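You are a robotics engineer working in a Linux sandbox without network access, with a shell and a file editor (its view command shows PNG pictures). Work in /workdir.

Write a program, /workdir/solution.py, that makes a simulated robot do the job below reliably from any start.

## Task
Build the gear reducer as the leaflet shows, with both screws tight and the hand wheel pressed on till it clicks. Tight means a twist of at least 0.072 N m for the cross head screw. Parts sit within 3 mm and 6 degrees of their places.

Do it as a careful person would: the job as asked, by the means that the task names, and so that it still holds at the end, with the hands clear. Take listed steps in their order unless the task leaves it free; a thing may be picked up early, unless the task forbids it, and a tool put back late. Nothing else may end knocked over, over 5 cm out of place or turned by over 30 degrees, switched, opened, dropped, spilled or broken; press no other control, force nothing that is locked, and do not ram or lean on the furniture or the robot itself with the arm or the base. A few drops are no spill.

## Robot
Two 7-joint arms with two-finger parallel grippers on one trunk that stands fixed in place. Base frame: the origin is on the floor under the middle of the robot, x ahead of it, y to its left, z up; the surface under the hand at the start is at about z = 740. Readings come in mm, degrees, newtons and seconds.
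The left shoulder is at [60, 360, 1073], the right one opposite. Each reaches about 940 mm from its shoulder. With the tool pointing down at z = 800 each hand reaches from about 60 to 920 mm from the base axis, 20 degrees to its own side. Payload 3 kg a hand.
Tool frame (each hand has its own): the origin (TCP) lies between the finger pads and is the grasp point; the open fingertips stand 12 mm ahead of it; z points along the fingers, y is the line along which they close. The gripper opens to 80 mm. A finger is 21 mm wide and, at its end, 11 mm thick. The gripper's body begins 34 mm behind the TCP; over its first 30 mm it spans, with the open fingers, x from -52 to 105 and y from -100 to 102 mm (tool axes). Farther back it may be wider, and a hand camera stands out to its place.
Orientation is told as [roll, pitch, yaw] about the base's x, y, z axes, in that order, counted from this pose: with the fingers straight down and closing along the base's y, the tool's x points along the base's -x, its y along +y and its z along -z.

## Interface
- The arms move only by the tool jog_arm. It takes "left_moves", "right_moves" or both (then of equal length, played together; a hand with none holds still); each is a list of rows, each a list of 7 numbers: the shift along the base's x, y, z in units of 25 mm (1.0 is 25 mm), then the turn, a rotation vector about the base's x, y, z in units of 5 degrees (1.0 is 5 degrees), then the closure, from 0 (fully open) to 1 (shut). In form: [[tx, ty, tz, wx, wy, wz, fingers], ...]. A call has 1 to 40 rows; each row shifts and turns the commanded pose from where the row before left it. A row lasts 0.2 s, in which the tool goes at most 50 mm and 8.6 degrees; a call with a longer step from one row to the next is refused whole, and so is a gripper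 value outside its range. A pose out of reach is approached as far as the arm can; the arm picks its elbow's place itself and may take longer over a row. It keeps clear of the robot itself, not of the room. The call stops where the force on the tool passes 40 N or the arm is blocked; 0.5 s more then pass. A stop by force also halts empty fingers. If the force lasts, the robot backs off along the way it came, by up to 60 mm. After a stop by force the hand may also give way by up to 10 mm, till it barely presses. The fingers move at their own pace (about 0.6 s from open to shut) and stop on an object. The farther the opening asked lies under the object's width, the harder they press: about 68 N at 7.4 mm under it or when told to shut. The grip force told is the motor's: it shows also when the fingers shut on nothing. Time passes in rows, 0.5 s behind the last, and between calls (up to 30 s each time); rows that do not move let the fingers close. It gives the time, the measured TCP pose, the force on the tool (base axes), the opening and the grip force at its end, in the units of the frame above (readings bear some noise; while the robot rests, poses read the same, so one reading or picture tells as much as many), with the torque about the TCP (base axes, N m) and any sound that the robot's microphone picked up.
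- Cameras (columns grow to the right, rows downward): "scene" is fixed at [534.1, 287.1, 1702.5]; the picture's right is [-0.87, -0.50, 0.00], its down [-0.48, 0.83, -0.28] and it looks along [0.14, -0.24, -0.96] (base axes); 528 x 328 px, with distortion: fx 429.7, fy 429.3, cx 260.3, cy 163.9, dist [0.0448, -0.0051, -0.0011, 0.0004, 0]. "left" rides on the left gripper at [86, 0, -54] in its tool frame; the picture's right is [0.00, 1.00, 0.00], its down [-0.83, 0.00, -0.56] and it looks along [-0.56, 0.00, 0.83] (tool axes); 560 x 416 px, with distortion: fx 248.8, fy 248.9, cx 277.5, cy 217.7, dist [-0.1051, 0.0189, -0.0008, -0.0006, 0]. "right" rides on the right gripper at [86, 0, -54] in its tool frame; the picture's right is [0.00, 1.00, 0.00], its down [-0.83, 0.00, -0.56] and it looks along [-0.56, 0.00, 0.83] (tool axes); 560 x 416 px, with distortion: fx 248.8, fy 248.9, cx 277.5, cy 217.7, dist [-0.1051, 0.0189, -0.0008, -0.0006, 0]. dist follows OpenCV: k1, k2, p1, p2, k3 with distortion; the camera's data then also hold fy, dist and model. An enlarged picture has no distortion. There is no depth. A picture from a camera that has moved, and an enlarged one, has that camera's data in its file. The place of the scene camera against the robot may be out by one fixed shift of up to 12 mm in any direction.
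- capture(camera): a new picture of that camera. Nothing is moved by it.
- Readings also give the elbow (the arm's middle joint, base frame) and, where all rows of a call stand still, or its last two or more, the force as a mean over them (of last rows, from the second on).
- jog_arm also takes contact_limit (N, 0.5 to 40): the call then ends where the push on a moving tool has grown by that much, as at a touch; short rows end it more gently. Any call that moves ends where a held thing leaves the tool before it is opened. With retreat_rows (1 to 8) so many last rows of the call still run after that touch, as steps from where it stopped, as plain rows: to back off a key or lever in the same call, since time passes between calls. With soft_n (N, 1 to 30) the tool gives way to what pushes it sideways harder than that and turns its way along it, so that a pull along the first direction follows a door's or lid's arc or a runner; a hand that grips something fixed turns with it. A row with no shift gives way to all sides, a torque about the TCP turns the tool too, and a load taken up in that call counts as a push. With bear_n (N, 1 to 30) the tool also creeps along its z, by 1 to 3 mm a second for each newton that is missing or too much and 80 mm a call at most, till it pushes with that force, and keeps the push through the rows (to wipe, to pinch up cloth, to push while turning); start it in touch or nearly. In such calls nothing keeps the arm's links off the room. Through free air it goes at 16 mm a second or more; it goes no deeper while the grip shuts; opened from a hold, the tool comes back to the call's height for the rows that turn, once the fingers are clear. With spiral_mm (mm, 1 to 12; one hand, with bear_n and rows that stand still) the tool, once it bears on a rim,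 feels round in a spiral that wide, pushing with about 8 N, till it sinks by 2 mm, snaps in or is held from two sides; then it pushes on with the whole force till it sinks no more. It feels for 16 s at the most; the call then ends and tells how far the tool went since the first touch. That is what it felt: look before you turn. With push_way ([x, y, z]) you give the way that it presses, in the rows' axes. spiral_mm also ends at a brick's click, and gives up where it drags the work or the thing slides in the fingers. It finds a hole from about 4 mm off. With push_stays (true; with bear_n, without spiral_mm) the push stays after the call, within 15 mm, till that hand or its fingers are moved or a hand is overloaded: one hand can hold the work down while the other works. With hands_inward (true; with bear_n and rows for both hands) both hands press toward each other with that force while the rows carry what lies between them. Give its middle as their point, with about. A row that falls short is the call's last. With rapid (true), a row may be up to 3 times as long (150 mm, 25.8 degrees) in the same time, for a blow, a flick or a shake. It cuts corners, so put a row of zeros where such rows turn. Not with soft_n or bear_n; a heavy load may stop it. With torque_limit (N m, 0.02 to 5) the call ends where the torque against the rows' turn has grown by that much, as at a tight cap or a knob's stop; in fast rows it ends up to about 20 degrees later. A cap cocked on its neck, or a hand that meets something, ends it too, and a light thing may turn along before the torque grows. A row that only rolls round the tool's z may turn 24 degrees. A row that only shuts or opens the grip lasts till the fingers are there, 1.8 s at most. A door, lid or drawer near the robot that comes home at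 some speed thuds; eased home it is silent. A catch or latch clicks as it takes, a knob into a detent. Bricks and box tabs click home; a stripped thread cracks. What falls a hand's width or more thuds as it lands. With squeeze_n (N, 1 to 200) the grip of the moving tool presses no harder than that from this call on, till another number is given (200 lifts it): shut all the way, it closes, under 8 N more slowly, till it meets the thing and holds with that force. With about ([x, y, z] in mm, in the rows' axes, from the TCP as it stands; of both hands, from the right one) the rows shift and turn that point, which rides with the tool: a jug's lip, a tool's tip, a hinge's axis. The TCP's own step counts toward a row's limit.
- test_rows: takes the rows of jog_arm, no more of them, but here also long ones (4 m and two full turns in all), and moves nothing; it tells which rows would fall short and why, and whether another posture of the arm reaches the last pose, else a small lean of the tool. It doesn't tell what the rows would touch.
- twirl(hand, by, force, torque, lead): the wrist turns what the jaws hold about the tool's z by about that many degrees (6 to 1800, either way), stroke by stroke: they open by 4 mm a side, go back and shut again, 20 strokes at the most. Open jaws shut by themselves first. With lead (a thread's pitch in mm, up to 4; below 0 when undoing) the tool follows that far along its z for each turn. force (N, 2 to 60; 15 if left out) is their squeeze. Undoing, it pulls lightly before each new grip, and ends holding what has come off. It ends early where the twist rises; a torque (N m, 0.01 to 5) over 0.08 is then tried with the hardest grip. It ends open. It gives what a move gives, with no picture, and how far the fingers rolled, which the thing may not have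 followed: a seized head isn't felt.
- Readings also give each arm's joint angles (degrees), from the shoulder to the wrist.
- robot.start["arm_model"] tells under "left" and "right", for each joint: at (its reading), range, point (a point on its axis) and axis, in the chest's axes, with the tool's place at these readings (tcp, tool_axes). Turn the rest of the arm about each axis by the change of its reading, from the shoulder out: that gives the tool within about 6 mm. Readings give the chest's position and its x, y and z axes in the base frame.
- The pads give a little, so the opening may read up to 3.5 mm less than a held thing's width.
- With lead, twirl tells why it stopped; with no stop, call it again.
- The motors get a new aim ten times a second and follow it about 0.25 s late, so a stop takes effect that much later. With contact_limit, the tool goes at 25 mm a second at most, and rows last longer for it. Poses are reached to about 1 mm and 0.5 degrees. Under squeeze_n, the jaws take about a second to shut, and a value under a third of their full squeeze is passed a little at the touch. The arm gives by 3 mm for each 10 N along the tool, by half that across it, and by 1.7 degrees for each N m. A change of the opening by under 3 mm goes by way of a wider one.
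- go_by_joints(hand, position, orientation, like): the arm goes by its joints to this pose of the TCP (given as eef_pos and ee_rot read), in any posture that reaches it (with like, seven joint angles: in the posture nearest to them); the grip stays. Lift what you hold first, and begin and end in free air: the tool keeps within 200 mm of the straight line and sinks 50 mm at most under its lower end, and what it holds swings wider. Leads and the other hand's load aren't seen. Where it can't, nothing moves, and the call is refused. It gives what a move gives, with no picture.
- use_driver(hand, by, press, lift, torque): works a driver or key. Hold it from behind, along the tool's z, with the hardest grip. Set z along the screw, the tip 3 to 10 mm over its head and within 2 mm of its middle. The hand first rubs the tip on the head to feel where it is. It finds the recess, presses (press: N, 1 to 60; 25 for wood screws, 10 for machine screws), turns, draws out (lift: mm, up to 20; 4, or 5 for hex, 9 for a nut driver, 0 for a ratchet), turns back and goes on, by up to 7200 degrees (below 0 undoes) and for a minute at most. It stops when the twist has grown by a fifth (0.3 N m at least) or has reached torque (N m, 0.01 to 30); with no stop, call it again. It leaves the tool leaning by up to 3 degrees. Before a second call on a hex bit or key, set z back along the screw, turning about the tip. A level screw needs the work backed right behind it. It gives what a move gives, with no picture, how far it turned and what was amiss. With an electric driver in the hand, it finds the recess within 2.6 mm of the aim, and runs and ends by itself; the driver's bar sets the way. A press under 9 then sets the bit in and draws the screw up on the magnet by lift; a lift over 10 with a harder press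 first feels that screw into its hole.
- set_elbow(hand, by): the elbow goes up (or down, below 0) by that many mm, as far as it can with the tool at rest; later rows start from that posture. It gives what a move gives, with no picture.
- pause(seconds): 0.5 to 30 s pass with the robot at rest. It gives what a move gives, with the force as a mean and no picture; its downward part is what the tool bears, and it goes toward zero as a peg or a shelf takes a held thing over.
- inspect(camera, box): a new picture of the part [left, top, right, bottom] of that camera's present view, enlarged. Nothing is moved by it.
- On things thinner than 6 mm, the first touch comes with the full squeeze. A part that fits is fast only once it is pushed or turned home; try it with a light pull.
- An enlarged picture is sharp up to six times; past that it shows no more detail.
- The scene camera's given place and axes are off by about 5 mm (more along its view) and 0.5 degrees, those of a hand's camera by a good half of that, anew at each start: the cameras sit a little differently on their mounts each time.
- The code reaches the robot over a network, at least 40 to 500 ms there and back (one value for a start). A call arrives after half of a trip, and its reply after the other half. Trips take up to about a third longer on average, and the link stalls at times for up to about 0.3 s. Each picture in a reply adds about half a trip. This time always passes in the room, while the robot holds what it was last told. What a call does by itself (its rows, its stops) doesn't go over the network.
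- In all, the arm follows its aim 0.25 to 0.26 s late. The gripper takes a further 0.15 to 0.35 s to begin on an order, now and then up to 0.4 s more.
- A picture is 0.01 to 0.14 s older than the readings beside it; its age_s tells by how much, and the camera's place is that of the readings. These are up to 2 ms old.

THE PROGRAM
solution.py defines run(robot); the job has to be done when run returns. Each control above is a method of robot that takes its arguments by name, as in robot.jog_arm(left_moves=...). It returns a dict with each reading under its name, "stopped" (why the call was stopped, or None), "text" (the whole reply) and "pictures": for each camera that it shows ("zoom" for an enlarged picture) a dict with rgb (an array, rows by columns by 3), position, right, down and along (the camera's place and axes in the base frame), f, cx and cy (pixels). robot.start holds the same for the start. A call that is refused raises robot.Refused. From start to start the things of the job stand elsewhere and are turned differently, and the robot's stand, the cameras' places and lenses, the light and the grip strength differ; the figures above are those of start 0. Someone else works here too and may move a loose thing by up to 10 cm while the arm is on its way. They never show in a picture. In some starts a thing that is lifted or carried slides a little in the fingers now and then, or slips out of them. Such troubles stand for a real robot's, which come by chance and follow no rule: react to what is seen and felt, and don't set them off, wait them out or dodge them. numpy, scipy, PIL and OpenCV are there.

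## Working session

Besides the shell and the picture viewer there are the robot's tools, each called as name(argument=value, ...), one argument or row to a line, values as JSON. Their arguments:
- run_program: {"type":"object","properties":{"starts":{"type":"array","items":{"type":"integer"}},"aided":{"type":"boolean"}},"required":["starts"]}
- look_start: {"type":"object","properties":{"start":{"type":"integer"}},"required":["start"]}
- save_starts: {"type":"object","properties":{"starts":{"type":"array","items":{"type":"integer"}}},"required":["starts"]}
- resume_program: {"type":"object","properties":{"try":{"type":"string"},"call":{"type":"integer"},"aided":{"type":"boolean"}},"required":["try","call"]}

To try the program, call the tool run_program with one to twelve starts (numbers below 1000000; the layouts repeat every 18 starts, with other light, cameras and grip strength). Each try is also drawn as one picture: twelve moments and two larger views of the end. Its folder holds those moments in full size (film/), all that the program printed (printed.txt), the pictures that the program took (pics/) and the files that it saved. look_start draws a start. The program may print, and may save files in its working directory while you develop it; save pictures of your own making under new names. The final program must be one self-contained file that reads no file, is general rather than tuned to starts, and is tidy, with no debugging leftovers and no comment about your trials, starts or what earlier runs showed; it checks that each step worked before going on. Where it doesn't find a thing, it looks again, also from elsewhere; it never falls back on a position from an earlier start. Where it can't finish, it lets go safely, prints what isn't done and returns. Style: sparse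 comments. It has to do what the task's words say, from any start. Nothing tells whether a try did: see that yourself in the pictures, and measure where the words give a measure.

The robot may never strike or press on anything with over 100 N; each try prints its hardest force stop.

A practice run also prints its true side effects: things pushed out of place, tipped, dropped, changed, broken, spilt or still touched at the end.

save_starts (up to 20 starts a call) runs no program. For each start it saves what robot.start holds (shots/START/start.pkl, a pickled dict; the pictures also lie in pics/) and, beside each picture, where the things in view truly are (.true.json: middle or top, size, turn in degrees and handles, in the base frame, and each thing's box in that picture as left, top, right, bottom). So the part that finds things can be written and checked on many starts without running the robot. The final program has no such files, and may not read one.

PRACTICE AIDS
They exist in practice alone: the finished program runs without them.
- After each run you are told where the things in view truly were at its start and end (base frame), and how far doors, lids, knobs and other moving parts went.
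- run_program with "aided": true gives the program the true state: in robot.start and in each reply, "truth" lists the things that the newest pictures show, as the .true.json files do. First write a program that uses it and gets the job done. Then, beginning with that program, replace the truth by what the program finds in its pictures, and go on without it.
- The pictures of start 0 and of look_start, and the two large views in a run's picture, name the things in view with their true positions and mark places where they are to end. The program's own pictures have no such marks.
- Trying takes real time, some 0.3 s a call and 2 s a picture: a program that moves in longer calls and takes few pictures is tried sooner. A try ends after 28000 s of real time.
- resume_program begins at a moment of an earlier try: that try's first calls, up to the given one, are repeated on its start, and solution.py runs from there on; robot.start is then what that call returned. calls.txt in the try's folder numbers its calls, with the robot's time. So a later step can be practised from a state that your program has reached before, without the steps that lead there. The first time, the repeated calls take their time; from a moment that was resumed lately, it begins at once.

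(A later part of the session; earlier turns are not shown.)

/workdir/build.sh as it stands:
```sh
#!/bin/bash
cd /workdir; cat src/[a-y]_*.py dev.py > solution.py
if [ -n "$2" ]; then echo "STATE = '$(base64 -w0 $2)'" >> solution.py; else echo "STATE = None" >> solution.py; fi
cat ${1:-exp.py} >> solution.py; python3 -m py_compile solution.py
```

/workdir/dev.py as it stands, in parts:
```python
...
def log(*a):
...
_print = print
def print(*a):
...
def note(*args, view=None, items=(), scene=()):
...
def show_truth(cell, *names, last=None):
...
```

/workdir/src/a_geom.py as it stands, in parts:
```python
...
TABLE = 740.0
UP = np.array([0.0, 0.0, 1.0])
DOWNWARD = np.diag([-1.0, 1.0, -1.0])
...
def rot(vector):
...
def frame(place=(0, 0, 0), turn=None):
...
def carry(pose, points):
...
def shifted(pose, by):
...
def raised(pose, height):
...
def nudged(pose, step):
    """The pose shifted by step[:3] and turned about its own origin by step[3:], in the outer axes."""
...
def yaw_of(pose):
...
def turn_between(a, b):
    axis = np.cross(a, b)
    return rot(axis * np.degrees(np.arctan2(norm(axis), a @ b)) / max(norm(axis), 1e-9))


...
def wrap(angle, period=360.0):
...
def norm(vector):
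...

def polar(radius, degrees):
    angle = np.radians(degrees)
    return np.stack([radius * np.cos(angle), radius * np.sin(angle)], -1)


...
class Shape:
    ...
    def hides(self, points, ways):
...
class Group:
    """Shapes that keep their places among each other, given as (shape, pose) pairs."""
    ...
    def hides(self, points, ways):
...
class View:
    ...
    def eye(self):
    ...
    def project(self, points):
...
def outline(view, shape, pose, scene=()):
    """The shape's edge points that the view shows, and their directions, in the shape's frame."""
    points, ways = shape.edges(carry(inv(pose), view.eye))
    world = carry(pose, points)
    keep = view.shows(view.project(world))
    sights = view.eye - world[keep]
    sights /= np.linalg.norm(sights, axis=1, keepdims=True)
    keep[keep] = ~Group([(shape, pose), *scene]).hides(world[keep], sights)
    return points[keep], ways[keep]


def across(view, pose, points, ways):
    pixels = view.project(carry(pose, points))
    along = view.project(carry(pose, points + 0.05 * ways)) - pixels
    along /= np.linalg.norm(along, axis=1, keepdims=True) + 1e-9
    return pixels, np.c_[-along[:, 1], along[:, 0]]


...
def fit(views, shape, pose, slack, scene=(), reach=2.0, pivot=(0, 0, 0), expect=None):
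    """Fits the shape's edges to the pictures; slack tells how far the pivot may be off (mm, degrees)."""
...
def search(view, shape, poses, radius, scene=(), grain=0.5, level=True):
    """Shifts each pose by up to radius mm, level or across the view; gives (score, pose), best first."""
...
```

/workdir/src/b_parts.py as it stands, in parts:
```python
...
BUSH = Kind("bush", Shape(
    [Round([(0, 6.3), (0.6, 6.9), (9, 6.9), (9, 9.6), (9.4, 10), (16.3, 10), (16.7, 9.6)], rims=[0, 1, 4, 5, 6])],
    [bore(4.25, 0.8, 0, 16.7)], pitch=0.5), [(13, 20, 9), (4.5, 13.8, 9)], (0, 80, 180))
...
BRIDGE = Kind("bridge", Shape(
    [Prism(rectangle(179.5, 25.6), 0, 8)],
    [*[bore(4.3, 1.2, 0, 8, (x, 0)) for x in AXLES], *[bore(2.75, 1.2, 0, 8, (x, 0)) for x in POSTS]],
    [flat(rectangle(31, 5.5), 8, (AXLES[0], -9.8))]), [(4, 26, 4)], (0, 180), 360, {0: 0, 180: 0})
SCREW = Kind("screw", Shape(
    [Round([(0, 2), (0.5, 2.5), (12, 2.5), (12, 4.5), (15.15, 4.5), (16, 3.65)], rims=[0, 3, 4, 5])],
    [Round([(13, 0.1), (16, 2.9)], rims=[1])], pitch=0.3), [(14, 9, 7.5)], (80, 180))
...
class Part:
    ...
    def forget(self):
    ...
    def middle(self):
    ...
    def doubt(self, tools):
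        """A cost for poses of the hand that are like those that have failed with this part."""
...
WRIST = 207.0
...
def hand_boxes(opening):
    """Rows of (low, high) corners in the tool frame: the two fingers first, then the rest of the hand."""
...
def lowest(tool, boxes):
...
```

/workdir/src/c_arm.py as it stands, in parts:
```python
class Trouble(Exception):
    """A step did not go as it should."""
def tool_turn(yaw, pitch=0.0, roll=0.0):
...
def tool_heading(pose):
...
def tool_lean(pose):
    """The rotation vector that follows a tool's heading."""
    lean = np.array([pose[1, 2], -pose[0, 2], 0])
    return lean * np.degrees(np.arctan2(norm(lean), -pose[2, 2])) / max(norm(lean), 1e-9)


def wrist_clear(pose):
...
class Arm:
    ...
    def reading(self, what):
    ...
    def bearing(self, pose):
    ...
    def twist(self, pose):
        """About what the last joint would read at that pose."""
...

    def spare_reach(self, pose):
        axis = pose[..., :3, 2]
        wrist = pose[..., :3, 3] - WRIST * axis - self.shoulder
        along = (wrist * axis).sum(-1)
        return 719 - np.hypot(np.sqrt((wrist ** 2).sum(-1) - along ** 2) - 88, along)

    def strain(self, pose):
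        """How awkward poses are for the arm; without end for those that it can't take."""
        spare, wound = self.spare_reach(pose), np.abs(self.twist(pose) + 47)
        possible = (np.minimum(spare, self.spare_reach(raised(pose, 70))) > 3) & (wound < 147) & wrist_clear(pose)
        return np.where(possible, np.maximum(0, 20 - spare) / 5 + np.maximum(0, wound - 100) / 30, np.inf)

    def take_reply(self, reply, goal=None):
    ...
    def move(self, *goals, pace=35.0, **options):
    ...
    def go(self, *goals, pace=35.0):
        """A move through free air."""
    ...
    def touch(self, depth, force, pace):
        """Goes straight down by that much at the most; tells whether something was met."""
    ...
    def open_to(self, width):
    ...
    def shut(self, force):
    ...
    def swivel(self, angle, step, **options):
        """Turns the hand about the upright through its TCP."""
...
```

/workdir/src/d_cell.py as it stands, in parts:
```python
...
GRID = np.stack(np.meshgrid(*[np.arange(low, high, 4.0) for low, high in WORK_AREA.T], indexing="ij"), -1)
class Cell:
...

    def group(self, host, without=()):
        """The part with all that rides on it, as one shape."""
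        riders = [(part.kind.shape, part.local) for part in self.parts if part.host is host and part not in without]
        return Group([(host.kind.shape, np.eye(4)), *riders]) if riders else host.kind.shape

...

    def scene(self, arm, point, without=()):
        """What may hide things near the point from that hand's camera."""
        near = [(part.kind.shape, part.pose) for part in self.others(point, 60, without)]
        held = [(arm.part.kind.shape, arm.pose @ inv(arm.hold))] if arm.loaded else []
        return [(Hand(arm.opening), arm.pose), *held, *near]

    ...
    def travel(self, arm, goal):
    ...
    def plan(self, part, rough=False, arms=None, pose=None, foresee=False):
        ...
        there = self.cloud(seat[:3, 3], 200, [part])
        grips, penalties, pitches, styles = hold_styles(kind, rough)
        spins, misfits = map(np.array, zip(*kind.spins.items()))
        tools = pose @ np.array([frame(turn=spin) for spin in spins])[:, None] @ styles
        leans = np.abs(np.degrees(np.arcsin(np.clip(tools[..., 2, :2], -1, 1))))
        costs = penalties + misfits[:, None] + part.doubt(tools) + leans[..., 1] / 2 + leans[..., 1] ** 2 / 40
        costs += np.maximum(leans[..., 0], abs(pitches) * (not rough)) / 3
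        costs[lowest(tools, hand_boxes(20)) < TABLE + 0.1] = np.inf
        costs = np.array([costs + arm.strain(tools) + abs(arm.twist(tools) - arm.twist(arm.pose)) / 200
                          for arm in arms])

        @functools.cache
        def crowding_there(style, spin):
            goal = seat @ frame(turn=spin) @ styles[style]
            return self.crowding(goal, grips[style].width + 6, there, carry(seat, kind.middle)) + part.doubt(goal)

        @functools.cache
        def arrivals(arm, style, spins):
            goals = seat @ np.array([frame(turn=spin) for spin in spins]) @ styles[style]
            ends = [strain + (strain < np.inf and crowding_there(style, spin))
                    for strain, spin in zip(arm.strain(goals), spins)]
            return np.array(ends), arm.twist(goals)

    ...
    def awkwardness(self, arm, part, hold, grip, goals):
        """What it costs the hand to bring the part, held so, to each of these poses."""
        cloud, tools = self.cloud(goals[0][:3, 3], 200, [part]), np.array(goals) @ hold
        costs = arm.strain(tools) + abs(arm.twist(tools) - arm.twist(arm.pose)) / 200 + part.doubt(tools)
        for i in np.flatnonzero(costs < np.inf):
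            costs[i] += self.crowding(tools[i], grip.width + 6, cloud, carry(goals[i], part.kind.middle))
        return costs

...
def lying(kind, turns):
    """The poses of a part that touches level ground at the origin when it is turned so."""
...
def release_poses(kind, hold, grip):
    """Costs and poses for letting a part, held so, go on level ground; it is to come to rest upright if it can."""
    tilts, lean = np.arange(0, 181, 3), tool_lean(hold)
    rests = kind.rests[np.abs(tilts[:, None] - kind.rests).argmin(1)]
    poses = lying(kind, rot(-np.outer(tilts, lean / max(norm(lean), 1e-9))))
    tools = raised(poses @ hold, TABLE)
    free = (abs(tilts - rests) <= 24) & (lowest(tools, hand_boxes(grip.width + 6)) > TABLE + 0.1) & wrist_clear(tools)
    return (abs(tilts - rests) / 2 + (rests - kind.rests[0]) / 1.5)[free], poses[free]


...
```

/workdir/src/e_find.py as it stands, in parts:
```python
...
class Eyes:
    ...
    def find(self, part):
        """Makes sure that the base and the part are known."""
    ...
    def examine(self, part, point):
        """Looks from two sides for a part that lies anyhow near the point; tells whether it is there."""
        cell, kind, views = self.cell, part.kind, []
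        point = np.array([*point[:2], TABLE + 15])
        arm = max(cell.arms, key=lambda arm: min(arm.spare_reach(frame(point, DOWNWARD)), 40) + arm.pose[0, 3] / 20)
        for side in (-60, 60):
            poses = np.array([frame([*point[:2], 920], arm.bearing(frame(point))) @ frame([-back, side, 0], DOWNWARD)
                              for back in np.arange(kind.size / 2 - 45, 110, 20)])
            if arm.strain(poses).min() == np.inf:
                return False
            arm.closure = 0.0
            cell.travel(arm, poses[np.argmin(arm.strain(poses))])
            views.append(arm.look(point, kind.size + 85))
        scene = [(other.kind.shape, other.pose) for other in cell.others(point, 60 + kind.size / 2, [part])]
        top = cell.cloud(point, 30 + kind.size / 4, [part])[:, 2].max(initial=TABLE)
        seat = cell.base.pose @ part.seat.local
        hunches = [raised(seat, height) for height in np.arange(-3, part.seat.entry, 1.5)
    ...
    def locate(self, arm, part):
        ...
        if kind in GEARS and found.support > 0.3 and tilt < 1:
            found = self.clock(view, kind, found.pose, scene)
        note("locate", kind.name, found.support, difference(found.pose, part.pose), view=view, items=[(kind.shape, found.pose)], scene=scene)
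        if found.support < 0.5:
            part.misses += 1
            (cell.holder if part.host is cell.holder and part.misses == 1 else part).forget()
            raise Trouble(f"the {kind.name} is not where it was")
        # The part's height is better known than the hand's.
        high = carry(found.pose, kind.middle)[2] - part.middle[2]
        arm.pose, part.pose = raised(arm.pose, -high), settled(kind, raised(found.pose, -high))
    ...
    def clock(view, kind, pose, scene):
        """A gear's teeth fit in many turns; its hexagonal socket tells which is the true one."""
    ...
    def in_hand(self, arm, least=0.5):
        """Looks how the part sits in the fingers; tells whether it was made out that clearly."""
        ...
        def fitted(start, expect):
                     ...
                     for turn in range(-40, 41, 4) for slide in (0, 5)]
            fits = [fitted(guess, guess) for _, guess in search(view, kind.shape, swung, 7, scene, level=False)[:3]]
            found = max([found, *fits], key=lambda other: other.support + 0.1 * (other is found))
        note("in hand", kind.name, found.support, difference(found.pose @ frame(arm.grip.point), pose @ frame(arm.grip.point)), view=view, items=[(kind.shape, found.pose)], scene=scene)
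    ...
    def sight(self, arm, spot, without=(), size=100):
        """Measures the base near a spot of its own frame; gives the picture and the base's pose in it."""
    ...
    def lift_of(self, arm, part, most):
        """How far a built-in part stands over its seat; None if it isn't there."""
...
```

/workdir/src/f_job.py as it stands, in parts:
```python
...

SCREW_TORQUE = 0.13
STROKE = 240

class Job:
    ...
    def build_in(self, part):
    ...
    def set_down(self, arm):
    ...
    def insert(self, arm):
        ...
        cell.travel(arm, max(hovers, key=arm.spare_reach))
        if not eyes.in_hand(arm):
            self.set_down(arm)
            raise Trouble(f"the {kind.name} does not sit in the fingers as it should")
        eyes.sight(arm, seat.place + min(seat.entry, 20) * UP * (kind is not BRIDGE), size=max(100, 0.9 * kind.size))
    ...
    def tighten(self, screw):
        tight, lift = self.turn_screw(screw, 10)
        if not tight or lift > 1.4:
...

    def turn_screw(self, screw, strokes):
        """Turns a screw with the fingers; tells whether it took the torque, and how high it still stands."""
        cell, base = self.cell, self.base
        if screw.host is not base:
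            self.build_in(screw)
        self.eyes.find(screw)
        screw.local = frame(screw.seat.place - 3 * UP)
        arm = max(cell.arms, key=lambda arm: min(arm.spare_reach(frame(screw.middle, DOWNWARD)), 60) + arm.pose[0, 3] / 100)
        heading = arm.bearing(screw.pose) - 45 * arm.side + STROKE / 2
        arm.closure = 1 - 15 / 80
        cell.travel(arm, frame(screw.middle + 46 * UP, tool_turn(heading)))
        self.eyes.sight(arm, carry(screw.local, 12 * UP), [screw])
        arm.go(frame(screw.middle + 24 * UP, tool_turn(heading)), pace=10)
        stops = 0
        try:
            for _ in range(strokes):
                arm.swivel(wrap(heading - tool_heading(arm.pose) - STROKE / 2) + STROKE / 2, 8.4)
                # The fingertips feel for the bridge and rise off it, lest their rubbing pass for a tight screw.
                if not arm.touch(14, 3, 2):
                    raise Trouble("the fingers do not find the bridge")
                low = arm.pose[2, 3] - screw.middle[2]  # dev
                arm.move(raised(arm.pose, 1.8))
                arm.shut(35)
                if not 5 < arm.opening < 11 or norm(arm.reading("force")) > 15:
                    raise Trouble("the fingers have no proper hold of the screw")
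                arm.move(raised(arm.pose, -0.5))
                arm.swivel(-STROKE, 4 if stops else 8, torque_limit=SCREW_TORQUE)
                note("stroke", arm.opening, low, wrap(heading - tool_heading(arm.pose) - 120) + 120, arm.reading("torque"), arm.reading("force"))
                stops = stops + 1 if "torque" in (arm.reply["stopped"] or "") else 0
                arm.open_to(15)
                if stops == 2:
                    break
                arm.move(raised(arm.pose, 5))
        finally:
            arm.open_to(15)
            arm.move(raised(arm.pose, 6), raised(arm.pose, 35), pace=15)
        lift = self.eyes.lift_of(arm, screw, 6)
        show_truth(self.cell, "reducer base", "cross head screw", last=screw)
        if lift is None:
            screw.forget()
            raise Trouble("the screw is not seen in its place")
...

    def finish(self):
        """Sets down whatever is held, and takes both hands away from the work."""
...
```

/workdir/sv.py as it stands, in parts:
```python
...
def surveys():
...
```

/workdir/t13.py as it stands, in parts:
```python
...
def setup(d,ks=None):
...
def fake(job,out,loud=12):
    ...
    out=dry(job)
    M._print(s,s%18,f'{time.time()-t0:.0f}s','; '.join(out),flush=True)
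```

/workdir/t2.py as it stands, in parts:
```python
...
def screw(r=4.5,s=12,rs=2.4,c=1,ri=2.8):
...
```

View /workdir/pics/a.png

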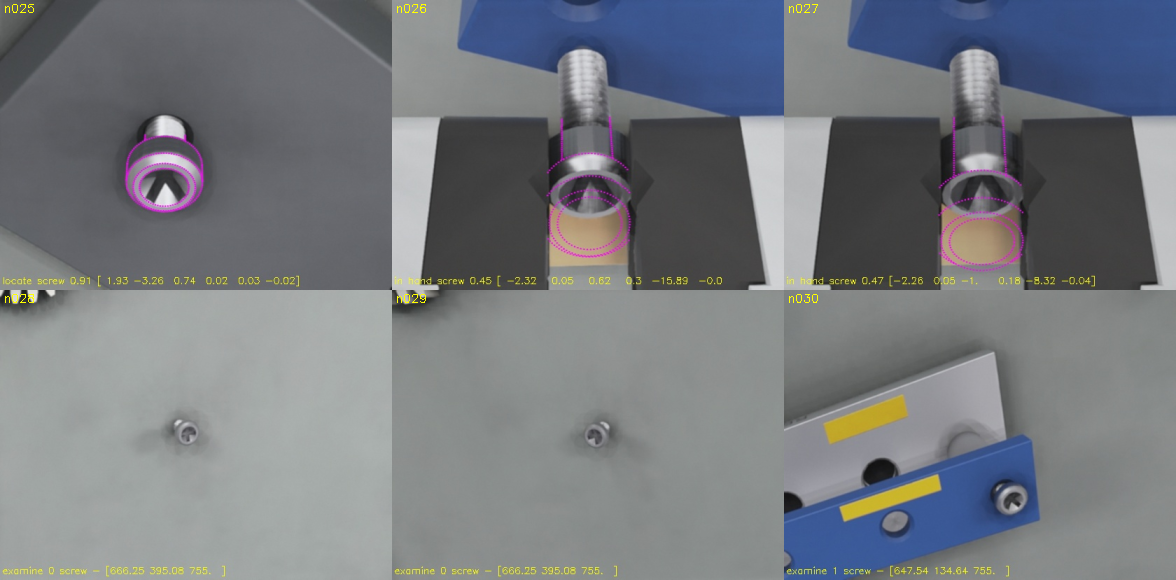

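```bash
cd /workdir; rm -rf src_bak4; cp -r src src_bak4; python3 - <<'E'
import re
def sub(f, a, b):
    s = open('src/'+f).read(); assert s.count(a) == 1, (f, a, s.count(a)); open('src/'+f, 'w').write(s.replace(a, b))

# 1 screws
s = open('src/f_job.py').read()
i, j = s.index('    def turn_screw('), s.index('    def finish(')
s = s[:i] + '''    def turn_screw(self, screw, strokes):
        """Turns a screw with the fingers; tells whether it took the torque, and how high it still stands."""
        cell, base = self.cell, self.base
        if screw.host is not base:
            self.build_in(screw)
        self.eyes.find(screw)
        screw.local = frame(screw.seat.place - 3 * UP)
        arm = cell.handier(screw.middle)
        heading = arm.bearing(screw.pose) - 45 * arm.side + STROKE / 2
        arm.closure = 1 - 15 / 80
        cell.travel(arm, frame(screw.middle + 46 * UP, tool_turn(heading)))
        self.eyes.sight(arm, carry(screw.local, 12 * UP), [screw])
        arm.go(frame(screw.middle + 24 * UP, tool_turn(heading)), pace=10)
        firm, proofs = False, 0
        try:
            for count in range(1, strokes + 1):
                arm.swivel(wrap(heading - tool_heading(arm.pose) - STROKE / 2) + STROKE / 2, 8.4)
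                stopped = self.stroke(arm, firm)
                proofs = proofs + 1 if stopped and firm else 0
                if proofs == 2:
                    break
                firm = stopped or count >= 8
        finally:
            arm.open_to(15)
            arm.move(raised(arm.pose, 6), raised(arm.pose, 30), pace=15)
            lift = self.eyes.lift_of(arm, screw, 6)
            show_truth(self.cell, "reducer base", "cross head screw", last=screw)
            if lift is None:
                screw.forget()
                raise Trouble("the screw is not seen in its place")
        return proofs == 2, lift

    @staticmethod
    def stroke(arm, firm):
        """Turns the screw far with a light hold, or a little with a firm one; tells whether the twist stopped it."""
        rise, squeeze, angle, step, torque = (0.9, 60, 60, 3, PROOF_TORQUE) if firm else (1.8, 35, STROKE, 8, 0.13)
        # The fingertips feel for the bridge and rise off it, lest their rubbing pass for a tight screw.
        if not arm.touch(14, 3, 2):
            raise Trouble("the fingers do not find the bridge")
        arm.move(raised(arm.pose, rise))
        arm.shut(squeeze)
        if not 5 < arm.opening < 11 or norm(arm.reading("force")) > 15:
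            raise Trouble("the fingers have no proper hold of the screw")
        if not firm:
            arm.move(raised(arm.pose, -0.5))
        heading, before = tool_heading(arm.pose), arm.reading("force")  # dev
        arm.swivel(-angle, step, torque_limit=torque)
        note("stroke", "firm" if firm else "long", arm.opening, wrap(heading - tool_heading(arm.pose) - 120) + 120, arm.reading("torque"), arm.reading("force"), before)
        stopped = "torque" in (arm.reply["stopped"] or "")
        arm.open_to(15)
        arm.move(raised(arm.pose, 5))
        return stopped

''' + s[j:]
s = s.replace('SCREW_TORQUE = 0.13\n', 'PROOF_TORQUE = 0.16\n').replace('self.turn_screw(screw, 10)', 'self.turn_screw(screw, 13)')
open('src/f_job.py', 'w').write(s)
sub('d_cell.py', '''    def group(self, host''', '''    def handier(self, point):
        """The arm that reaches the point with ease; if both do, the one that is at work."""
        pose = frame(point, DOWNWARD)
        return max(self.arms, key=lambda arm: min(arm.spare_reach(pose), 60) + arm.pose[0, 3] / 100)

    def group(self, host''')
sub('e_find.py', 'max(cell.arms, key=lambda arm: min(arm.spare_reach(frame(point, DOWNWARD)), 40) + arm.pose[0, 3] / 20)', 'cell.handier(point)')

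# 2 forearm
sub('c_arm.py', '''    def spare_reach(self, pose):
        axis = pose[..., :3, 2]
        wrist = pose[..., :3, 3] - WRIST * axis - self.shoulder
        along = (wrist * axis).sum(-1)
        return 719 - np.hypot(np.sqrt((wrist ** 2).sum(-1) - along ** 2) - 88, along)
''', '''    def wrist(self, pose):
        """Where the forearm ends: behind the hand, and off its axis toward the shoulder."""
        axis = pose[..., :3, 2]
        behind = pose[..., :3, 3] - WRIST * axis
        return behind + 88 * unit(np.cross(np.cross(axis, self.shoulder - behind), axis))

    def spare_reach(self, pose):
        return 719 - np.linalg.norm(self.wrist(pose) - self.shoulder, axis=-1)
''')
sub('a_geom.py', '''def polar(''', '''def unit(vectors):
    return vectors / (np.linalg.norm(vectors, axis=-1, keepdims=True) + 1e-9)


def polar(''')
sub('a_geom.py', '''    axis = np.cross(a, b)
    return rot(axis * np.degrees(np.arctan2(norm(axis), a @ b)) / max(norm(axis), 1e-9))''', '''    axis = np.cross(a, b)
    return rot(unit(axis) * np.degrees(np.arctan2(norm(axis), a @ b)))''')
sub('a_geom.py', '''    sights = view.eye - world[keep]
    sights /= np.linalg.norm(sights, axis=1, keepdims=True)
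    keep[keep] = ~Group([(shape, pose), *scene]).hides(world[keep], sights)''', '''    keep[keep] = ~Group([(shape, pose), *scene]).hides(world[keep], unit(view.eye - world[keep]))''')
sub('a_geom.py', '''    along = view.project(carry(pose, points + 0.05 * ways)) - pixels
    along /= np.linalg.norm(along, axis=1, keepdims=True) + 1e-9
''', '''    along = unit(view.project(carry(pose, points + 0.05 * ways)) - pixels)
''')
sub('c_arm.py', 'return lean * np.degrees(np.arctan2(norm(lean), -pose[2, 2])) / max(norm(lean), 1e-9)', 'return unit(lean) * np.degrees(np.arctan2(norm(lean), -pose[2, 2]))')
sub('c_arm.py', '''    def strain(self, pose):
        """How awkward poses are for the arm; without end for those that it can't take."""
        spare, wound = self.spare_reach(pose), np.abs(self.twist(pose) + 47)
        possible = (np.minimum(spare, self.spare_reach(raised(pose, 70))) > 3) & (wound < 147) & wrist_clear(pose)
        return np.where(possible, np.maximum(0, 20 - spare) / 5 + np.maximum(0, wound - 100) / 30, np.inf)
''', '''    def strain(self, pose, tall=None):
        """How awkward poses are for the arm, with a tree of tall things' points to keep its forearm from;
        without end for those that it can't take."""
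        spare, wound, wrist = self.spare_reach(pose), np.abs(self.twist(pose) + 47), self.wrist(pose)
        room = wrist[..., 2] - TABLE + 15
        for along in (0, 60, 120) if tall else ():
            room = np.minimum(room, tall.query(wrist + along * unit(self.shoulder - wrist), distance_upper_bound=125)[0])
        possible = (np.minimum(spare, self.spare_reach(raised(pose, 70))) > 3) & (wound < 147) & (room > 95)
        cost = np.maximum(0, 20 - spare) / 5 + np.maximum(0, wound - 100) / 30 + np.maximum(0, 120 - room) / 2
        return np.where(possible & wrist_clear(pose), cost, np.inf)
''')
sub('d_cell.py', '''    def scene(self, arm''', '''    def skyline(self, more=()):
        """A tree of the points that stand high over the table."""
        cloud = np.concatenate([self.cloud(GRID[0, 0] @ np.eye(2, 3), np.inf), *more])
        return cKDTree(cloud[cloud[:, 2] > TABLE + 25][::6])

    def scene(self, arm''')
sub('d_cell.py', 'costs = np.array([costs + arm.strain(tools) + abs', 'tall = self.skyline(train * foresee)\n        costs = np.array([costs + arm.strain(tools, tall) + abs')
sub('d_cell.py', 'zip(arm.strain(goals), spins)', 'zip(arm.strain(goals, tall), spins)')
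sub('d_cell.py', '''        costs = arm.strain(tools) + abs(arm.twist(tools) - arm.twist(arm.pose)) / 200 + part.doubt(tools)''',
    '''        costs = arm.strain(tools, self.skyline()) + part.doubt(tools)
        costs += abs(arm.twist(tools) - arm.twist(arm.pose)) / 200''')

# 3 in hand
sub('e_find.py', '''            fits = [fitted(guess, guess) for _, guess in search(view, kind.shape, swung, 7, scene, level=False)[:3]]
''', '''            guesses = [guess for _, guess in search(view, kind.shape, swung, 7, scene, level=False)[:3]]
            guesses += [shifted(pose, slide * view.pose[:3, 1]) for slide in (-6, -4, -2, 2, 4, 6)]
            fits = [fitted(guess, guess) for guess in guesses]
''')
sub('f_job.py', '''        if not eyes.in_hand(arm):
            self.set_down(arm)
''', '''        if not eyes.in_hand(arm):
''')

# 4 release poses
sub('d_cell.py', '''    tilts, lean = np.arange(0, 181, 3), tool_lean(hold)
    rests = kind.rests[np.abs(tilts[:, None] - kind.rests).argmin(1)]
    poses = lying(kind, rot(-np.outer(tilts, lean / max(norm(lean), 1e-9))))
    tools = raised(poses @ hold, TABLE)
    free = (abs(tilts - rests) <= 24) & (lowest(tools, hand_boxes(grip.width + 6)) > TABLE + 0.1) & wrist_clear(tools)
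    return (abs(tilts - rests) / 2 + (rests - kind.rests[0]) / 1.5)[free], poses[free]
''', '''    stands, lean = 0 in kind.rests, tool_lean(hold)
    tilts = np.arange(0 if stands else -90, 181, 3)
    rests = kind.rests[np.abs(abs(tilts[:, None]) - kind.rests).argmin(1)]
    poses = lying(kind, rot(-np.outer(tilts, unit(lean) if norm(lean) > 4 else hold[:3, 1])))
    tools, fall = raised(poses @ hold, TABLE), abs(abs(tilts) - rests)
    free = (lowest(tools, hand_boxes(grip.width + 6)) > TABLE + 0.1) & wrist_clear(tools)
    free &= fall <= (24 if stands else 45)
    return (fall / 2 + (rests - kind.rests[0]) / 1.5)[free], poses[free]
''')

# 5 leaning screw
sub('e_find.py', '''            found = self.clock(view, kind, found.pose, scene)
''', '''            found = self.clock(view, kind, found.pose, scene)
        if kind is SCREW and found.support < 0.65:
            leaning = [nudged(part.pose @ frame(kind.middle), np.r_[0, 0, 0, polar(lean, way), 0]) @ frame(-kind.middle)
                       for lean in (9, 18) for way in range(0, 360, 30)]
            pose = search(view, kind.shape, leaning, 10, scene)[0][1]
            other = fit([view], kind.shape, pose, [5, 5, 0.3, 5, 5, 4], scene, 1.5, kind.middle)
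            found = other if other.support > found.support + 0.1 else found
''')
E
./build.sh exp0.py; export OMP_NUM_THREADS=1; (timeout 560 python3 t13.py 0 > o0.txt 2>&1 &  timeout 560 python3 t13.py 1 > o1.txt 2>&1; wait); cat o0.txt o1.txt | sort -n | cut -c1-330
```

```text
0 0 21s SHIFT bridge 19l rp[0. 0.] pad[-80.   9.] sp30; !!!! there is no room to set the bridge down
1 1 21s SHIFT bridge 49l rp[20. -8.] pad[-79.2  17.1] sp4; !!!! there is no room to set the bridge down
11 11 6s 
13 13 7s bridge 17l rp[0. 0.] pad[-36.   9.] sp13
15 15 1s SHIFT bridge 19l rp[ 8. -8.] pad[-19.8   6.8] sp4; !!!! there is no room to set the bridge down
17 17 1s SHIFT bridge 18l rp[ 6. -8.] pad[-19.8  10.3] sp3; !!!! there is no room to set the bridge down
110 2 14s SHIFT bridge 28r rp[-6. -8.] pad[-79.2  15.1] sp8; ->[ 660. -424.] t3; bush 20l rp[  0. -24.] pad[ 6.  10.5] sp17
111 3 12s bridge 22l rp[  0. -16.] pad[-17.3  14. ] sp7
112 4 15s SHIFT bridge 17l rp[0. 0.] pad[-80.   9.] sp15; ->[660. 336.] t0
113 5 10s 
114 6 10s input shaft 12l rp[  0. -16.] pad[-0.  4.] sp10
115 7 10s SHIFT bridge 35l rp[  4. -24.] pad[-73.1  38.5] sp4; ->[660. 496.] t3
116 8 9s bush 17l rp[  0. -16.] pad[ 3.  10.5] sp3
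117 9 11s 
118 10 11s SHIFT bridge 22l rp[  0. -24.] pad[-36.5  22.3] sp6; ->[660. 536.] t3
120 12 11s SHIFT bridge 30l rp[ 8. -8.] pad[-79.2  17.1] sp8; ->[660. 516.] t3
122 14 18s SHIFT bridge 31r rp[ -4. -16.] pad[-76.9  28.1] sp6; ->[ 660. -404.] t3
124 16 25s SHIFT bridge 31r rp[ -4. -16.] pad[-76.9  28.1] sp7; ->[ 800. -244.] t3; spacer 16l rp[0. 8.] pad[-3.  9.] sp16
```

```bash
cd /workdir; cat sv.py; mkdir -p /tmp/old; cat src_bak4/[a-y]_*.py dev.py > /tmp/old/solution.py; cp t13.py sv.py /tmp/old/; ln -sfn /workdir/runs /tmp/old/runs; cd /tmp/old; export OMP_NUM_THREADS=1; (timeout 560 python3 t13.py 0 > o0.txt 2>&1 &  timeout 560 python3 t13.py 1 > o1.txt 2>&1; wait); cat o0.txt o1.txt | sort -n | cut -c1-330
```

```text
import pickle,glob,numpy as np,cv2,sys
sys.path.insert(0,'/workdir')
np.set_printoptions(precision=2,suppress=True,linewidth=180)
def mkview(M,d):
    return M.View(dict(f=d['f'],cx=d['centre'][0],cy=d['centre'][1],rgb=d['rgb']),d['pose'])
def surveys():
    for f in sorted(glob.glob('/workdir/runs/024_*/survey.pkl')):
        d=pickle.load(open(f,'rb')); t={}
        for x in d['truth']: t[(x['name'],round(x['centre'][0]),round(x['centre'][1]))]=x
        d['truth']=list(t.values()); yield int(f.split('start')[1].split('/')[0]),d
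def grid(ims,n):
    h=max(i.shape[0] for i in ims); w=max(i.shape[1] for i in ims)
    g=np.zeros(((len(ims)+n-1)//n*h,n*w,3),np.uint8)
    for k,i in enumerate(ims):
        r,c=divmod(k,n); g[r*h:r*h+i.shape[0],c*w:c*w+i.shape[1]]=i
    return g
def save(f,im): cv2.imwrite('/workdir/pics/'+f,np.ascontiguousarray(im[:,:,::-1]))
import json,os
def more_surveys(M):
    for s,run in ((0,'028_start0'),(1,'029_start1'),(11,'029_start11'),(13,'029_start13'),(15,'029_start15'),(17,'029_start17')):
        views=[]
        for f in sorted(glob.glob(f'/workdir/runs/{run}/pics/*t.json'))[2:5]:
            j=json.load(open(f)); j=j.get('camera',j); j['rgb']=cv2.imread(f[:-4]+'png')[:,:,::-1]
            v=M.View(j); views.append(dict(rgb=v.rgb,f=v.f,centre=v.centre,pose=v.pose,tool=v.pose@np.linalg.inv(M.MOUNT),opening=80.))
        t={}
        for cam in ('scene','left','right'):
            d=json.load(open(f'/workdir/shots/{s}/pics/000_{cam}.true.json')); d=d.get('things',d)
            for x in d: t[(x['name'],round(x['centre'][0]),round(x['centre'][1]))]=x
        yield s,dict(views=views,truth=list(t.values()))
def all_surveys(M): return sorted([*surveys(),*more_surveys(M)],key=lambda e:e[0]%18)
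0 0 21s SHIFT bridge 19l rp[0. 0.] pad[-80.   9.] sp30; !!!! there is no room to set the bridge down
1 1 21s SHIFT bridge 49l rp[20. -8.] pad[-79.2  17.1] sp4; !!!! there is no room to set the bridge down
11 11 7s 
13 13 9s bridge 17l rp[0. 0.] pad[-36.   9.] sp13
15 15 1s SHIFT bridge 19l rp[ 8. -8.] pad[-19.8   6.8] sp4; !!!! there is no room to set the bridge down
17 17 1s SHIFT bridge 18l rp[ 6. -8.] pad[-19.8  10.3] sp3; !!!! there is no room to set the bridge down
110 2 15s SHIFT bridge 28r rp[-6. -8.] pad[-79.2  15.1] sp8; ->[ 660. -424.] t3; bush 20l rp[  0. -24.] pad[ 6.  10.5] sp17
111 3 12s bridge 22l rp[  0. -16.] pad[-17.3  14. ] sp7
112 4 14s SHIFT bridge 17l rp[0. 0.] pad[-80.   9.] sp15; ->[660. 336.] t0
113 5 10s 
114 6 6s input shaft 12l rp[  0. -16.] pad[-0.  4.] sp10
115 7 10s SHIFT bridge 35l rp[  4. -24.] pad[-73.1  38.5] sp4; ->[660. 496.] t3
116 8 7s bush 17l rp[  0. -16.] pad[ 3.  10.5] sp3
117 9 8s 
118 10 10s SHIFT bridge 22l rp[  0. -24.] pad[-36.5  22.3] sp6; ->[660. 536.] t3
120 12 8s SHIFT bridge 30l rp[ 8. -8.] pad[-79.2  17.1] sp8; ->[660. 516.] t3
122 14 9s SHIFT bridge 31r rp[ -4. -16.] pad[-76.9  28.1] sp6; ->[ 660. -404.] t3
124 16 16s SHIFT bridge 31r rp[ -4. -16.] pad[-76.9  28.1] sp7; ->[ 800. -244.] t3; spacer 16l rp[0. 8.] pad[-3.  9.] sp16
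```

```bash
cd /workdir; grep -n -i -B12 -A3 "forearm" runs/033_start206/log.txt | cut -c1-250 | head -60; grep -n "identify base" runs/033_start206/log.txt | cut -c1-200
```

```text
24-[60s #30]  suspect bush 2.17 1.25 0.00 1.00 [679.9   37.03 745.  ]
25-[60s #30]  suspect bush 1.28 1.34 0.45 1.00 [914.41 114.4  745.  ]
26-[60s #30]  suspect bush 3.06 2.68 0.00 0.97 [1031.89  211.26  745.  ]
27-[60s #30]  suspect bush 3.79 0.13 0.00 1.00 [958.25  95.53 745.  ]
28-[60s #30]  suspect bush 3.05 1.93 0.00 0.99 [1020.19 -229.79  745.  ]
29-[60s #30]  suspect bush 3.77 0.10 1.00 0.00 [1036.75  122.81  745.  ]
30-[64s #34]  made out bush [(3, 0.89, 988, 0), (0, 0.89, 989, 3), (2, 0.46, 952, 59), (7, 0.42, 932, 37)]
31-[64s #34] n014 examine 0 bush 0.89 [911.2  114.25 746.47] 0.00
32-[64s #34] n015 examine 0 bush 0.89 [911.2  114.25 746.47] 0.00
33-      truth []
34-[82s #36] n016 locate bush 0.77 [-0.01 -0.08  1.58 -0.04 -0.37 -0.07]
35-[83s #37]  pick bush left 173.06 [ -4.84 -39.71   0.  ] 6.62 [0. 0. 9.] 13.00 0.00
36:   <jog_arm #39> the left forearm leant on something, up to 31 N
37:   <jog_arm #40> the left forearm leant on something, up to 32 N | hardest press of base, trunk or arm so far: 32 N
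38:   <jog_arm #41> the left forearm leant on something, up to 34 N | hardest press of base, trunk or arm so far: 33 N
39-!!!!! Trying again: the hand met something on its way to the bush.
40-   <jog_arm #42> hardest press of base, trunk or arm so far: 33 N
41-[91s #43] n017 locate bush 0.87 [-1.32 -0.54 -0.18 -0.15 -0.13  0.02]
4:[12s #10] n002 identify base 0.68 0.86 [642.54  55.66 739.75] -91.84
```

```bash
cd /workdir; cat > t35.py <<'E'
from t13 import *
M.note=lambda *a,**k:0
rng=np.random.default_rng(int(sys.argv[1]))
for s,d in surveys():
    if s%2!=int(sys.argv[1])%2 and s!=116: continue
    job0=setup(d); plan=job0.cell.floor_plan; clutter=job0.cell.clutter
    for trial in range(4):
        job=setup(dict(truth=d['truth'],views=[])); c=job.cell; c.floor_plan=plan; c.clutter=clutter
        far=sorted([p for p in c.kit if p.host is None and p.kind is not BRIDGE],key=lambda p:-p.middle[0])
        part=far[trial%3]
        for _ in range(100):
            new=part.pose[:3,3]+np.r_[polar(rng.uniform(60,100),rng.uniform(-60,60)),0]
            if s==116 and trial==0: part=[p for p in far if p.kind is BUSH][0]; new=np.array([911,114,740.])
            cl=c.cloud(new,300,[part])
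            if np.hypot(*(cl-new)[:,:2].T).min()>part.kind.radius+15: break
        part.pose=frame(new,yaw_of(part.pose))
        for p in c.kit[:c.kit.index(part)]: p.host,p.local=c.base,p.seat.local
        out=[]; fake(job,out,0); t0=time.time()
        try: job.build_in(part)
        except Trouble as t: out.append('!!!! '+str(t))
        M._print(s%18,new[:2].round(),f'{time.time()-t0:.0f}s','; '.join(out),flush=True)
E
export OMP_NUM_THREADS=1; (timeout 560 python3 t35.py 0 > o0.txt 2>&1 &  timeout 560 python3 t35.py 1 > o1.txt 2>&1; wait); cat o0.txt o1.txt | sort -n | cut -c1-230
```

```text
2 [ 761. -242.] 0s hand wheel 3r rp[0. 0.] pad[0. 5.] sp87
2 [900.  50.] 2s !!!! bush NONE
2 [902. 138.] 2s SHIFT bush 20l rp[  0. -24.] pad[-6.  9.] sp3; ->[660. 436.] t0; bush 3l rp[0. 0.] pad[0. 9.] sp192
2 [923. 130.] 0s !!!! bush NONE
3 [ 817. -210.] 1s spacer 7r rp[0. 0.] pad[0. 9.] sp27
3 [768. 396.] 1s bush 11l rp[ 0. -8.] pad[-3.  10.5] sp119
3 [804. 175.] 1s bush 11l rp[0. 8.] pad[ 0.  10.5] sp35
3 [808. -87.] 2s spacer 9r rp[ 0. -8.] pad[0. 9.] sp29
4 [ 894. -119.] 0s hand wheel 15r rp[ -0. -32.] pad[0. 6.] sp13
4 [770. 266.] 0s bush 5l rp[0. 0.] pad[0. 9.] sp82
4 [841. -50.] 3s spacer 18r rp[  0. -16.] pad[6. 9.] sp4
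4 [898. -45.] 2s !!!! hand wheel NONE
5 [778. -75.] 1s hand wheel 3r rp[0. 0.] pad[0. 5.] sp26
5 [786. 398.] 1s bush 10l rp[ 0. -8.] pad[-0.  10.5] sp98
5 [825. 245.] 7s !!!! bush NONE
5 [834. 184.] 0s bush 7l rp[0. 0.] pad[0. 9.] sp5
6 [ 811. -144.] 0s hand wheel 4r rp[0. 0.] pad[0. 5.] sp17
6 [772. 259.] 0s bush 5l rp[0. 0.] pad[0. 9.] sp80
6 [815. 158.] 0s bush 3l rp[0. 0.] pad[0. 9.] sp18
6 [819. 161.] 0s bush 4l rp[0. 0.] pad[0. 9.] sp14
7 [697. 250.] 1s pinion 8l rp[0. 0.] pad[0. 9.] sp153
7 [752. 331.] 0s bush 5l rp[0. 0.] pad[0. 9.] sp105
7 [789. 204.] 1s bush 10l rp[-0. -8.] pad[ 0.  10.5] sp76
7 [805. 166.] 1s bush 10l rp[ 0. -8.] pad[-0.  10.5] sp54
8 [ 859. -116.] 0s hand wheel 10r rp[  0. -16.] pad[0. 5.] sp12
8 [ 867. -129.] 0s hand wheel 11r rp[  0. -16.] pad[0. 5.] sp8
8 [762. 317.] 1s bush 9l rp[ 0. -8.] pad[-0.  10.5] sp121
8 [768. 333.] 1s bush 10l rp[ 0. -8.] pad[-0.  10.5] sp117
8 [903.  42.] 0s !!!! bush NONE
8 [911. 114.] 3s SHIFT bush 25l rp[-0. 32.] pad[ 6.  10.5] sp3; ->[660. 416.] t0; bush 10l rp[0. 8.] pad[ 0.  10.5] sp208
8 [911. 114.] 3s SHIFT bush 25l rp[-0. 32.] pad[ 6.  10.5] sp3; ->[660. 416.] t0; bush 10l rp[0. 8.] pad[ 0.  10.5] sp208
8 [925.  89.] 0s !!!! bush NONE
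9 [808. 243.] 6s !!!! bush NONE
9 [836. -88.] 0s hand wheel 9r rp[  0. -16.] pad[-0.  5.] sp22
9 [923. 198.] 2s SHIFT bush 23l rp[-0. 32.] pad[ 6.  10.5] sp3; ->[660. 456.] t0; bush 3l rp[0. 0.] pad[0. 9.] sp189
9 [947. 208.] 0s !!!! bush NONE
10 [ 827. -213.] 0s hand wheel 4r rp[0. 0.] pad[0. 5.] sp17
10 [755. 243.] 0s bush 3l rp[0. 0.] pad[0. 9.] sp94
10 [879. 151.] 1s bush 20l rp[  0. -24.] pad[ 6.  10.5] sp17
10 [896.  60.] 0s !!!! bush NONE
12 [ 809. -153.] 0s hand wheel 3r rp[0. 0.] pad[0. 5.] sp21
12 [859. 192.] 1s bush 13l rp[ 0. -8.] pad[ 0.  10.5] sp9
12 [889. 183.] 1s bush 20l rp[  0. -24.] pad[ 6.  10.5] sp17
12 [906. 182.] 1s bush 24l rp[ -0. -32.] pad[ 6.  10.5] sp13
14 [ 765. -160.] 0s hand wheel 3r rp[0. 0.] pad[0. 5.] sp64
14 [751. 187.] 1s bush 10l rp[-0.  8.] pad[ 0.  10.5] sp57
14 [785. 328.] 0s bush 3l rp[0. 0.] pad[0. 9.] sp72
14 [788. 308.] 0s bush 3l rp[0. 0.] pad[0. 9.] sp68
16 [ 794. -253.] 0s hand wheel 3r rp[0. 0.] pad[0. 5.] sp56
16 [774. 167.] 0s bush 5l rp[0. 0.] pad[0. 9.] sp59
16 [825.  63.] 2s spacer 15l rp[ 0. -8.] pad[0. 9.] sp4
16 [841.  76.] 1s spacer 15l rp[  0. -16.] pad[-0.  9.] sp14
```

```bash
cd /workdir; cat > t36.py <<'E'
import glob,re,numpy as np
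for f in sorted(glob.glob('runs/0[23]*/log.txt')):
    L=open(f).read().split('\n')
    for i,l in enumerate(L):
        m=re.search(r'Trying again: the (.*) is not where it was',l)
        if m:
            name=m.group(1)
            prev=[x for x in L[:i] if f'identify {name}' in x]
            nxt=[x for x in L[i:i+60] if re.search(rf'(identify|examine \d+) {name} 0',x)][:1]
            g=lambda x:re.search(r'\[\s*(-?\d+)\.\d*\s+(-?\d+)\.\d*\s+\d+',x[12:]).groups()
            try: print(f.split('/')[1],name,[g(x) for x in prev][:3],'->',[g(x) for x in nxt])
            except Exception as e: print(f,name,e)
E
python3 t36.py | grep -v "^032\|^031" | cut -c1-200
cat > t37.py <<'E'
from t13 import *
M.note=lambda *a,**k:0
for s,d in surveys():
    if s%18 not in (5,9): continue
    job=setup(d); c=job.cell
    new={5:[825,245,740.],9:[808,243,740.]}[s%18]
    for p in c.parts: print(p.kind.name,p.middle.round(),round(yaw_of(p.pose)))
E
python3 t37.py 2>&1 | tr '\n' ';'
```

```text
025_start9 double gear [('642', '283')] -> [('729', '311')]
026_start16 pinion [('568', '221')] -> [('580', '129')]
026_start2 base [('654', '51')] -> []
026_start4 bush [('702', '177'), ('700', '268'), ('731', '331')] -> [('616', '-301')]
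026_start4 bush [('702', '177'), ('700', '268'), ('731', '331')] -> [('615', '-296')]
026_start4 bush [('702', '177'), ('700', '268'), ('731', '331')] -> [('688', '-333')]
026_start4 bush [('702', '177'), ('700', '268'), ('731', '331')] -> [('615', '-302')]
026_start4 bush [('702', '177'), ('700', '268'), ('731', '331')] -> [('618', '-300')]
026_start4 bush [('702', '177'), ('700', '268'), ('731', '331')] -> [('614', '-303')]
026_start5 bush [('757', '240'), ('685', '244'), ('720', '340')] -> [('756', '305')]
026_start5 screw [] -> []
026_start6 spacer [('583', '-148')] -> [('677', '-128')]
026_start7 bush [('724', '217'), ('588', '158'), ('685', '322')] -> [('739', '266')]
028_start0 base [('664', '52')] -> []
028_start6 base [('645', '16')] -> [('641', '18')]
028_start6 base [('645', '16'), ('641', '18')] -> [('643', '18')]
029_start1 bridge [('860', '37')] -> [('898', '27')]
029_start14 bush [('711', '270'), ('701', '225'), ('707', '-335')] -> [('618', '220')]
029_start2 bridge [('849', '-43')] -> [('965', '-18')]
029_start4 double gear [('578', '207')] -> [('643', '177')]
029_start7 bridge [('864', '62')] -> [('882', '63')]
030_start1 base [('706', '22')] -> [('717', '30')]
033_start200 hand wheel [('708', '-163')] -> [('703', '-252')]
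033_start206 bush [('854', '82'), ('713', '269'), ('655', '258')] -> [('911', '114')]
033_start206 screw [] -> []
033_start206 screw [] -> [('806', '177')]
033_start206 screw [] -> [('806', '177')]
033_start209 output gear [('631', '-215')] -> [('588', '-287')]
033_start210 bridge [('839', '-7')] -> [('575', '464')]
033_start211 pinion [('580', '145')] -> [('570', '55')]
034_start206 screw [] -> [('644', '133')]
[0s] base [658.  81. 770.] -61;[0s] holder [839. 318. 748.] -94;[0s] bridge [805.  81. 758.] -98;[0s] input shaft [845. 404. 783.] -94;[0s] double gear [629. 314. 758.] -78;[0s] short shaft [842. 361. 774.] -94;[0s] short shaft [839. 318. 774.] -94;[0s] output gear [ 669. -207.  751.] -89;[0s] pinion [580. 215. 758.] -67;[0s] hand wheel [ 733. -139.  749.] -127;[0s] bush [686. 244. 748.] -112;[0s] bush [758. 240. 748.] -75;[0s] bush [721. 341. 748.] -81;[0s] spacer [679. -83. 747.] -99;[0s] screw [836. 275. 757.] -94;[0s] screw [833. 232. 757.] -94;[0s] bridge rest [805.  81. 747.] -98;[0s] base [638.  48. 770.] -127;[0s] holder [796. 250. 748.] -87;[0s] bridge [791.  23. 758.] -67;[0s] input shaft [791. 336. 783.] -87;[0s] double gear [640. 285. 758.] -97;[0s] short shaft [793. 293. 774.] -87;[0s] short shaft [796. 250. 774.] -87;[0s] output gear [578. -91. 751.] -91;[0s] pinion [605. 190. 758.] -107;[0s] hand wheel [ 772. -119.  749.] -61;[0s] bush [730. 192. 748.] -106;[0s] bush [860. 227. 748.] -115;[0s] bush [674. 356. 748.] -88;[0s] spacer [ 684. -145.  747.] -81;[0s] screw [798. 207. 757.] -87;[0s] screw [800. 164. 757.] -87;[0s] bridge rest [791.  23. 747.] -67;
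```

```bash
cd /workdir; grep -H -A1 "left the tool" runs/02[5-9]*/log.txt runs/030*/log.txt runs/033*/log.txt | grep " at " | cut -c1-150; echo; grep -H "slipped out" runs/02[5-9]*/printed.txt | cut -c1-120; ls runs | cut -c1-3 | uniq -c | tail -12 | tr '\n' ' '
```

```text
runs/026_start14/log.txt-      at [664.2, 102.3, 785.5] [0.0, 7.9, 2.9] F [-0.3, 0.2, -1.4] T [0.0, 0.02, 0.0] 0.6
runs/026_start2/log.txt-      at [699.1, -261.8, 810.6] [-2.8, 1.0, 106.8] F [0.3, -1.3, 0.9] T [0.16, 0.02, 0.01] 0.0
runs/026_start3/log.txt-      at [695.5, 108.4, 784.9] [-0.3, 7.9, -27.8] F [-0.3, 0.4, -0.2] T [0.0, 0.01, -0.02] 0.1
runs/026_start4/log.txt-      at [720.2, 176.6, 847.3] [0.1, -7.6, -22.3] F [-0.5, -2.1, 0.5] T [0.21, -0.02, 0.02] 0.1
runs/026_start8/log.txt-      at [691.5, 53.7, 845.9] [-0.3, 0.0, 89.9] F [0.4, 0.0, 0.2] T [0.0, 0.04, -0.03] 0.0
runs/027_start14/log.txt-      at [620.9, 410.3, 868.1] [-0.1, 0.2, -73.1] F [0.7, -0.7, 0.6] T [-0.02, -0.02, 0.03] 0.1
runs/027_start2/log.txt-      at [662.7, 240.7, 814.3] [0.5, 0.3, -124.5] F [1.2, 0.1, -0.4] T [-0.01, 0.04, -0.01] 0.0
runs/027_start3/log.txt:   <jog_arm #163> stops so far: 1, the hardest at 40 N | stopped in row 10 (left hand): the held thing left the tool; the comm
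runs/027_start3/log.txt-      at [822.7, 350.3, 815.1] [-0.3, 8.2, -64.2] F [0.1, -0.5, 1.9] T [-0.01, -0.02, -0.01] 0.0
runs/027_start8/log.txt-      at [782.5, -26.7, 787.8] [0.3, -0.2, 110.8] F [0.6, 0.5, -0.1] T [-0.04, 0.02, -0.05] 0.1
runs/027_start9/log.txt-      at [685.9, -145.5, 804.9] [-0.3, -0.3, 29.7] F [0.4, 0.3, -0.5] T [0.0, 0.03, 0.01] 0.0
runs/029_start15/log.txt-      at [729.0, 168.2, 843.8] [0.1, 8.6, -157.8] F [-0.3, -0.7, -0.6] T [0.05, -0.06, -0.01] 0.0
runs/029_start17/log.txt-      at [718.8, 35.6, 850.3] [0.2, 0.2, 65.9] F [0.4, 0.4, 0.4] T [0.01, 0.02, 0.02] 0.1
runs/029_start4/log.txt-      at [692.5, -19.2, 855.7] [-0.1, -0.1, -57.6] F [0.2, 1.1, -0.8] T [-0.13, 0.04, 0.01] 0.1
runs/033_start206/log.txt-      at [649.0, -22.3, 823.4] [0.3, -0.2, 10.8] F [-0.5, -0.3, 0.3] T [-0.02, -0.01, -0.02] 0.2

runs/029_start15/printed.txt:[153s] Trying again: the bush slipped out of the fingers.
runs/029_start17/printed.txt:[392s] Trying again: the spacer slipped out of the fingers.
runs/029_start4/printed.txt:[652s] Trying again: the output gear slipped out of the fingers.
      9 023      12 024       4 025      12 026       8 027       3 028      12 029       4 030       4 031       4 032      12 033       3 034 
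```

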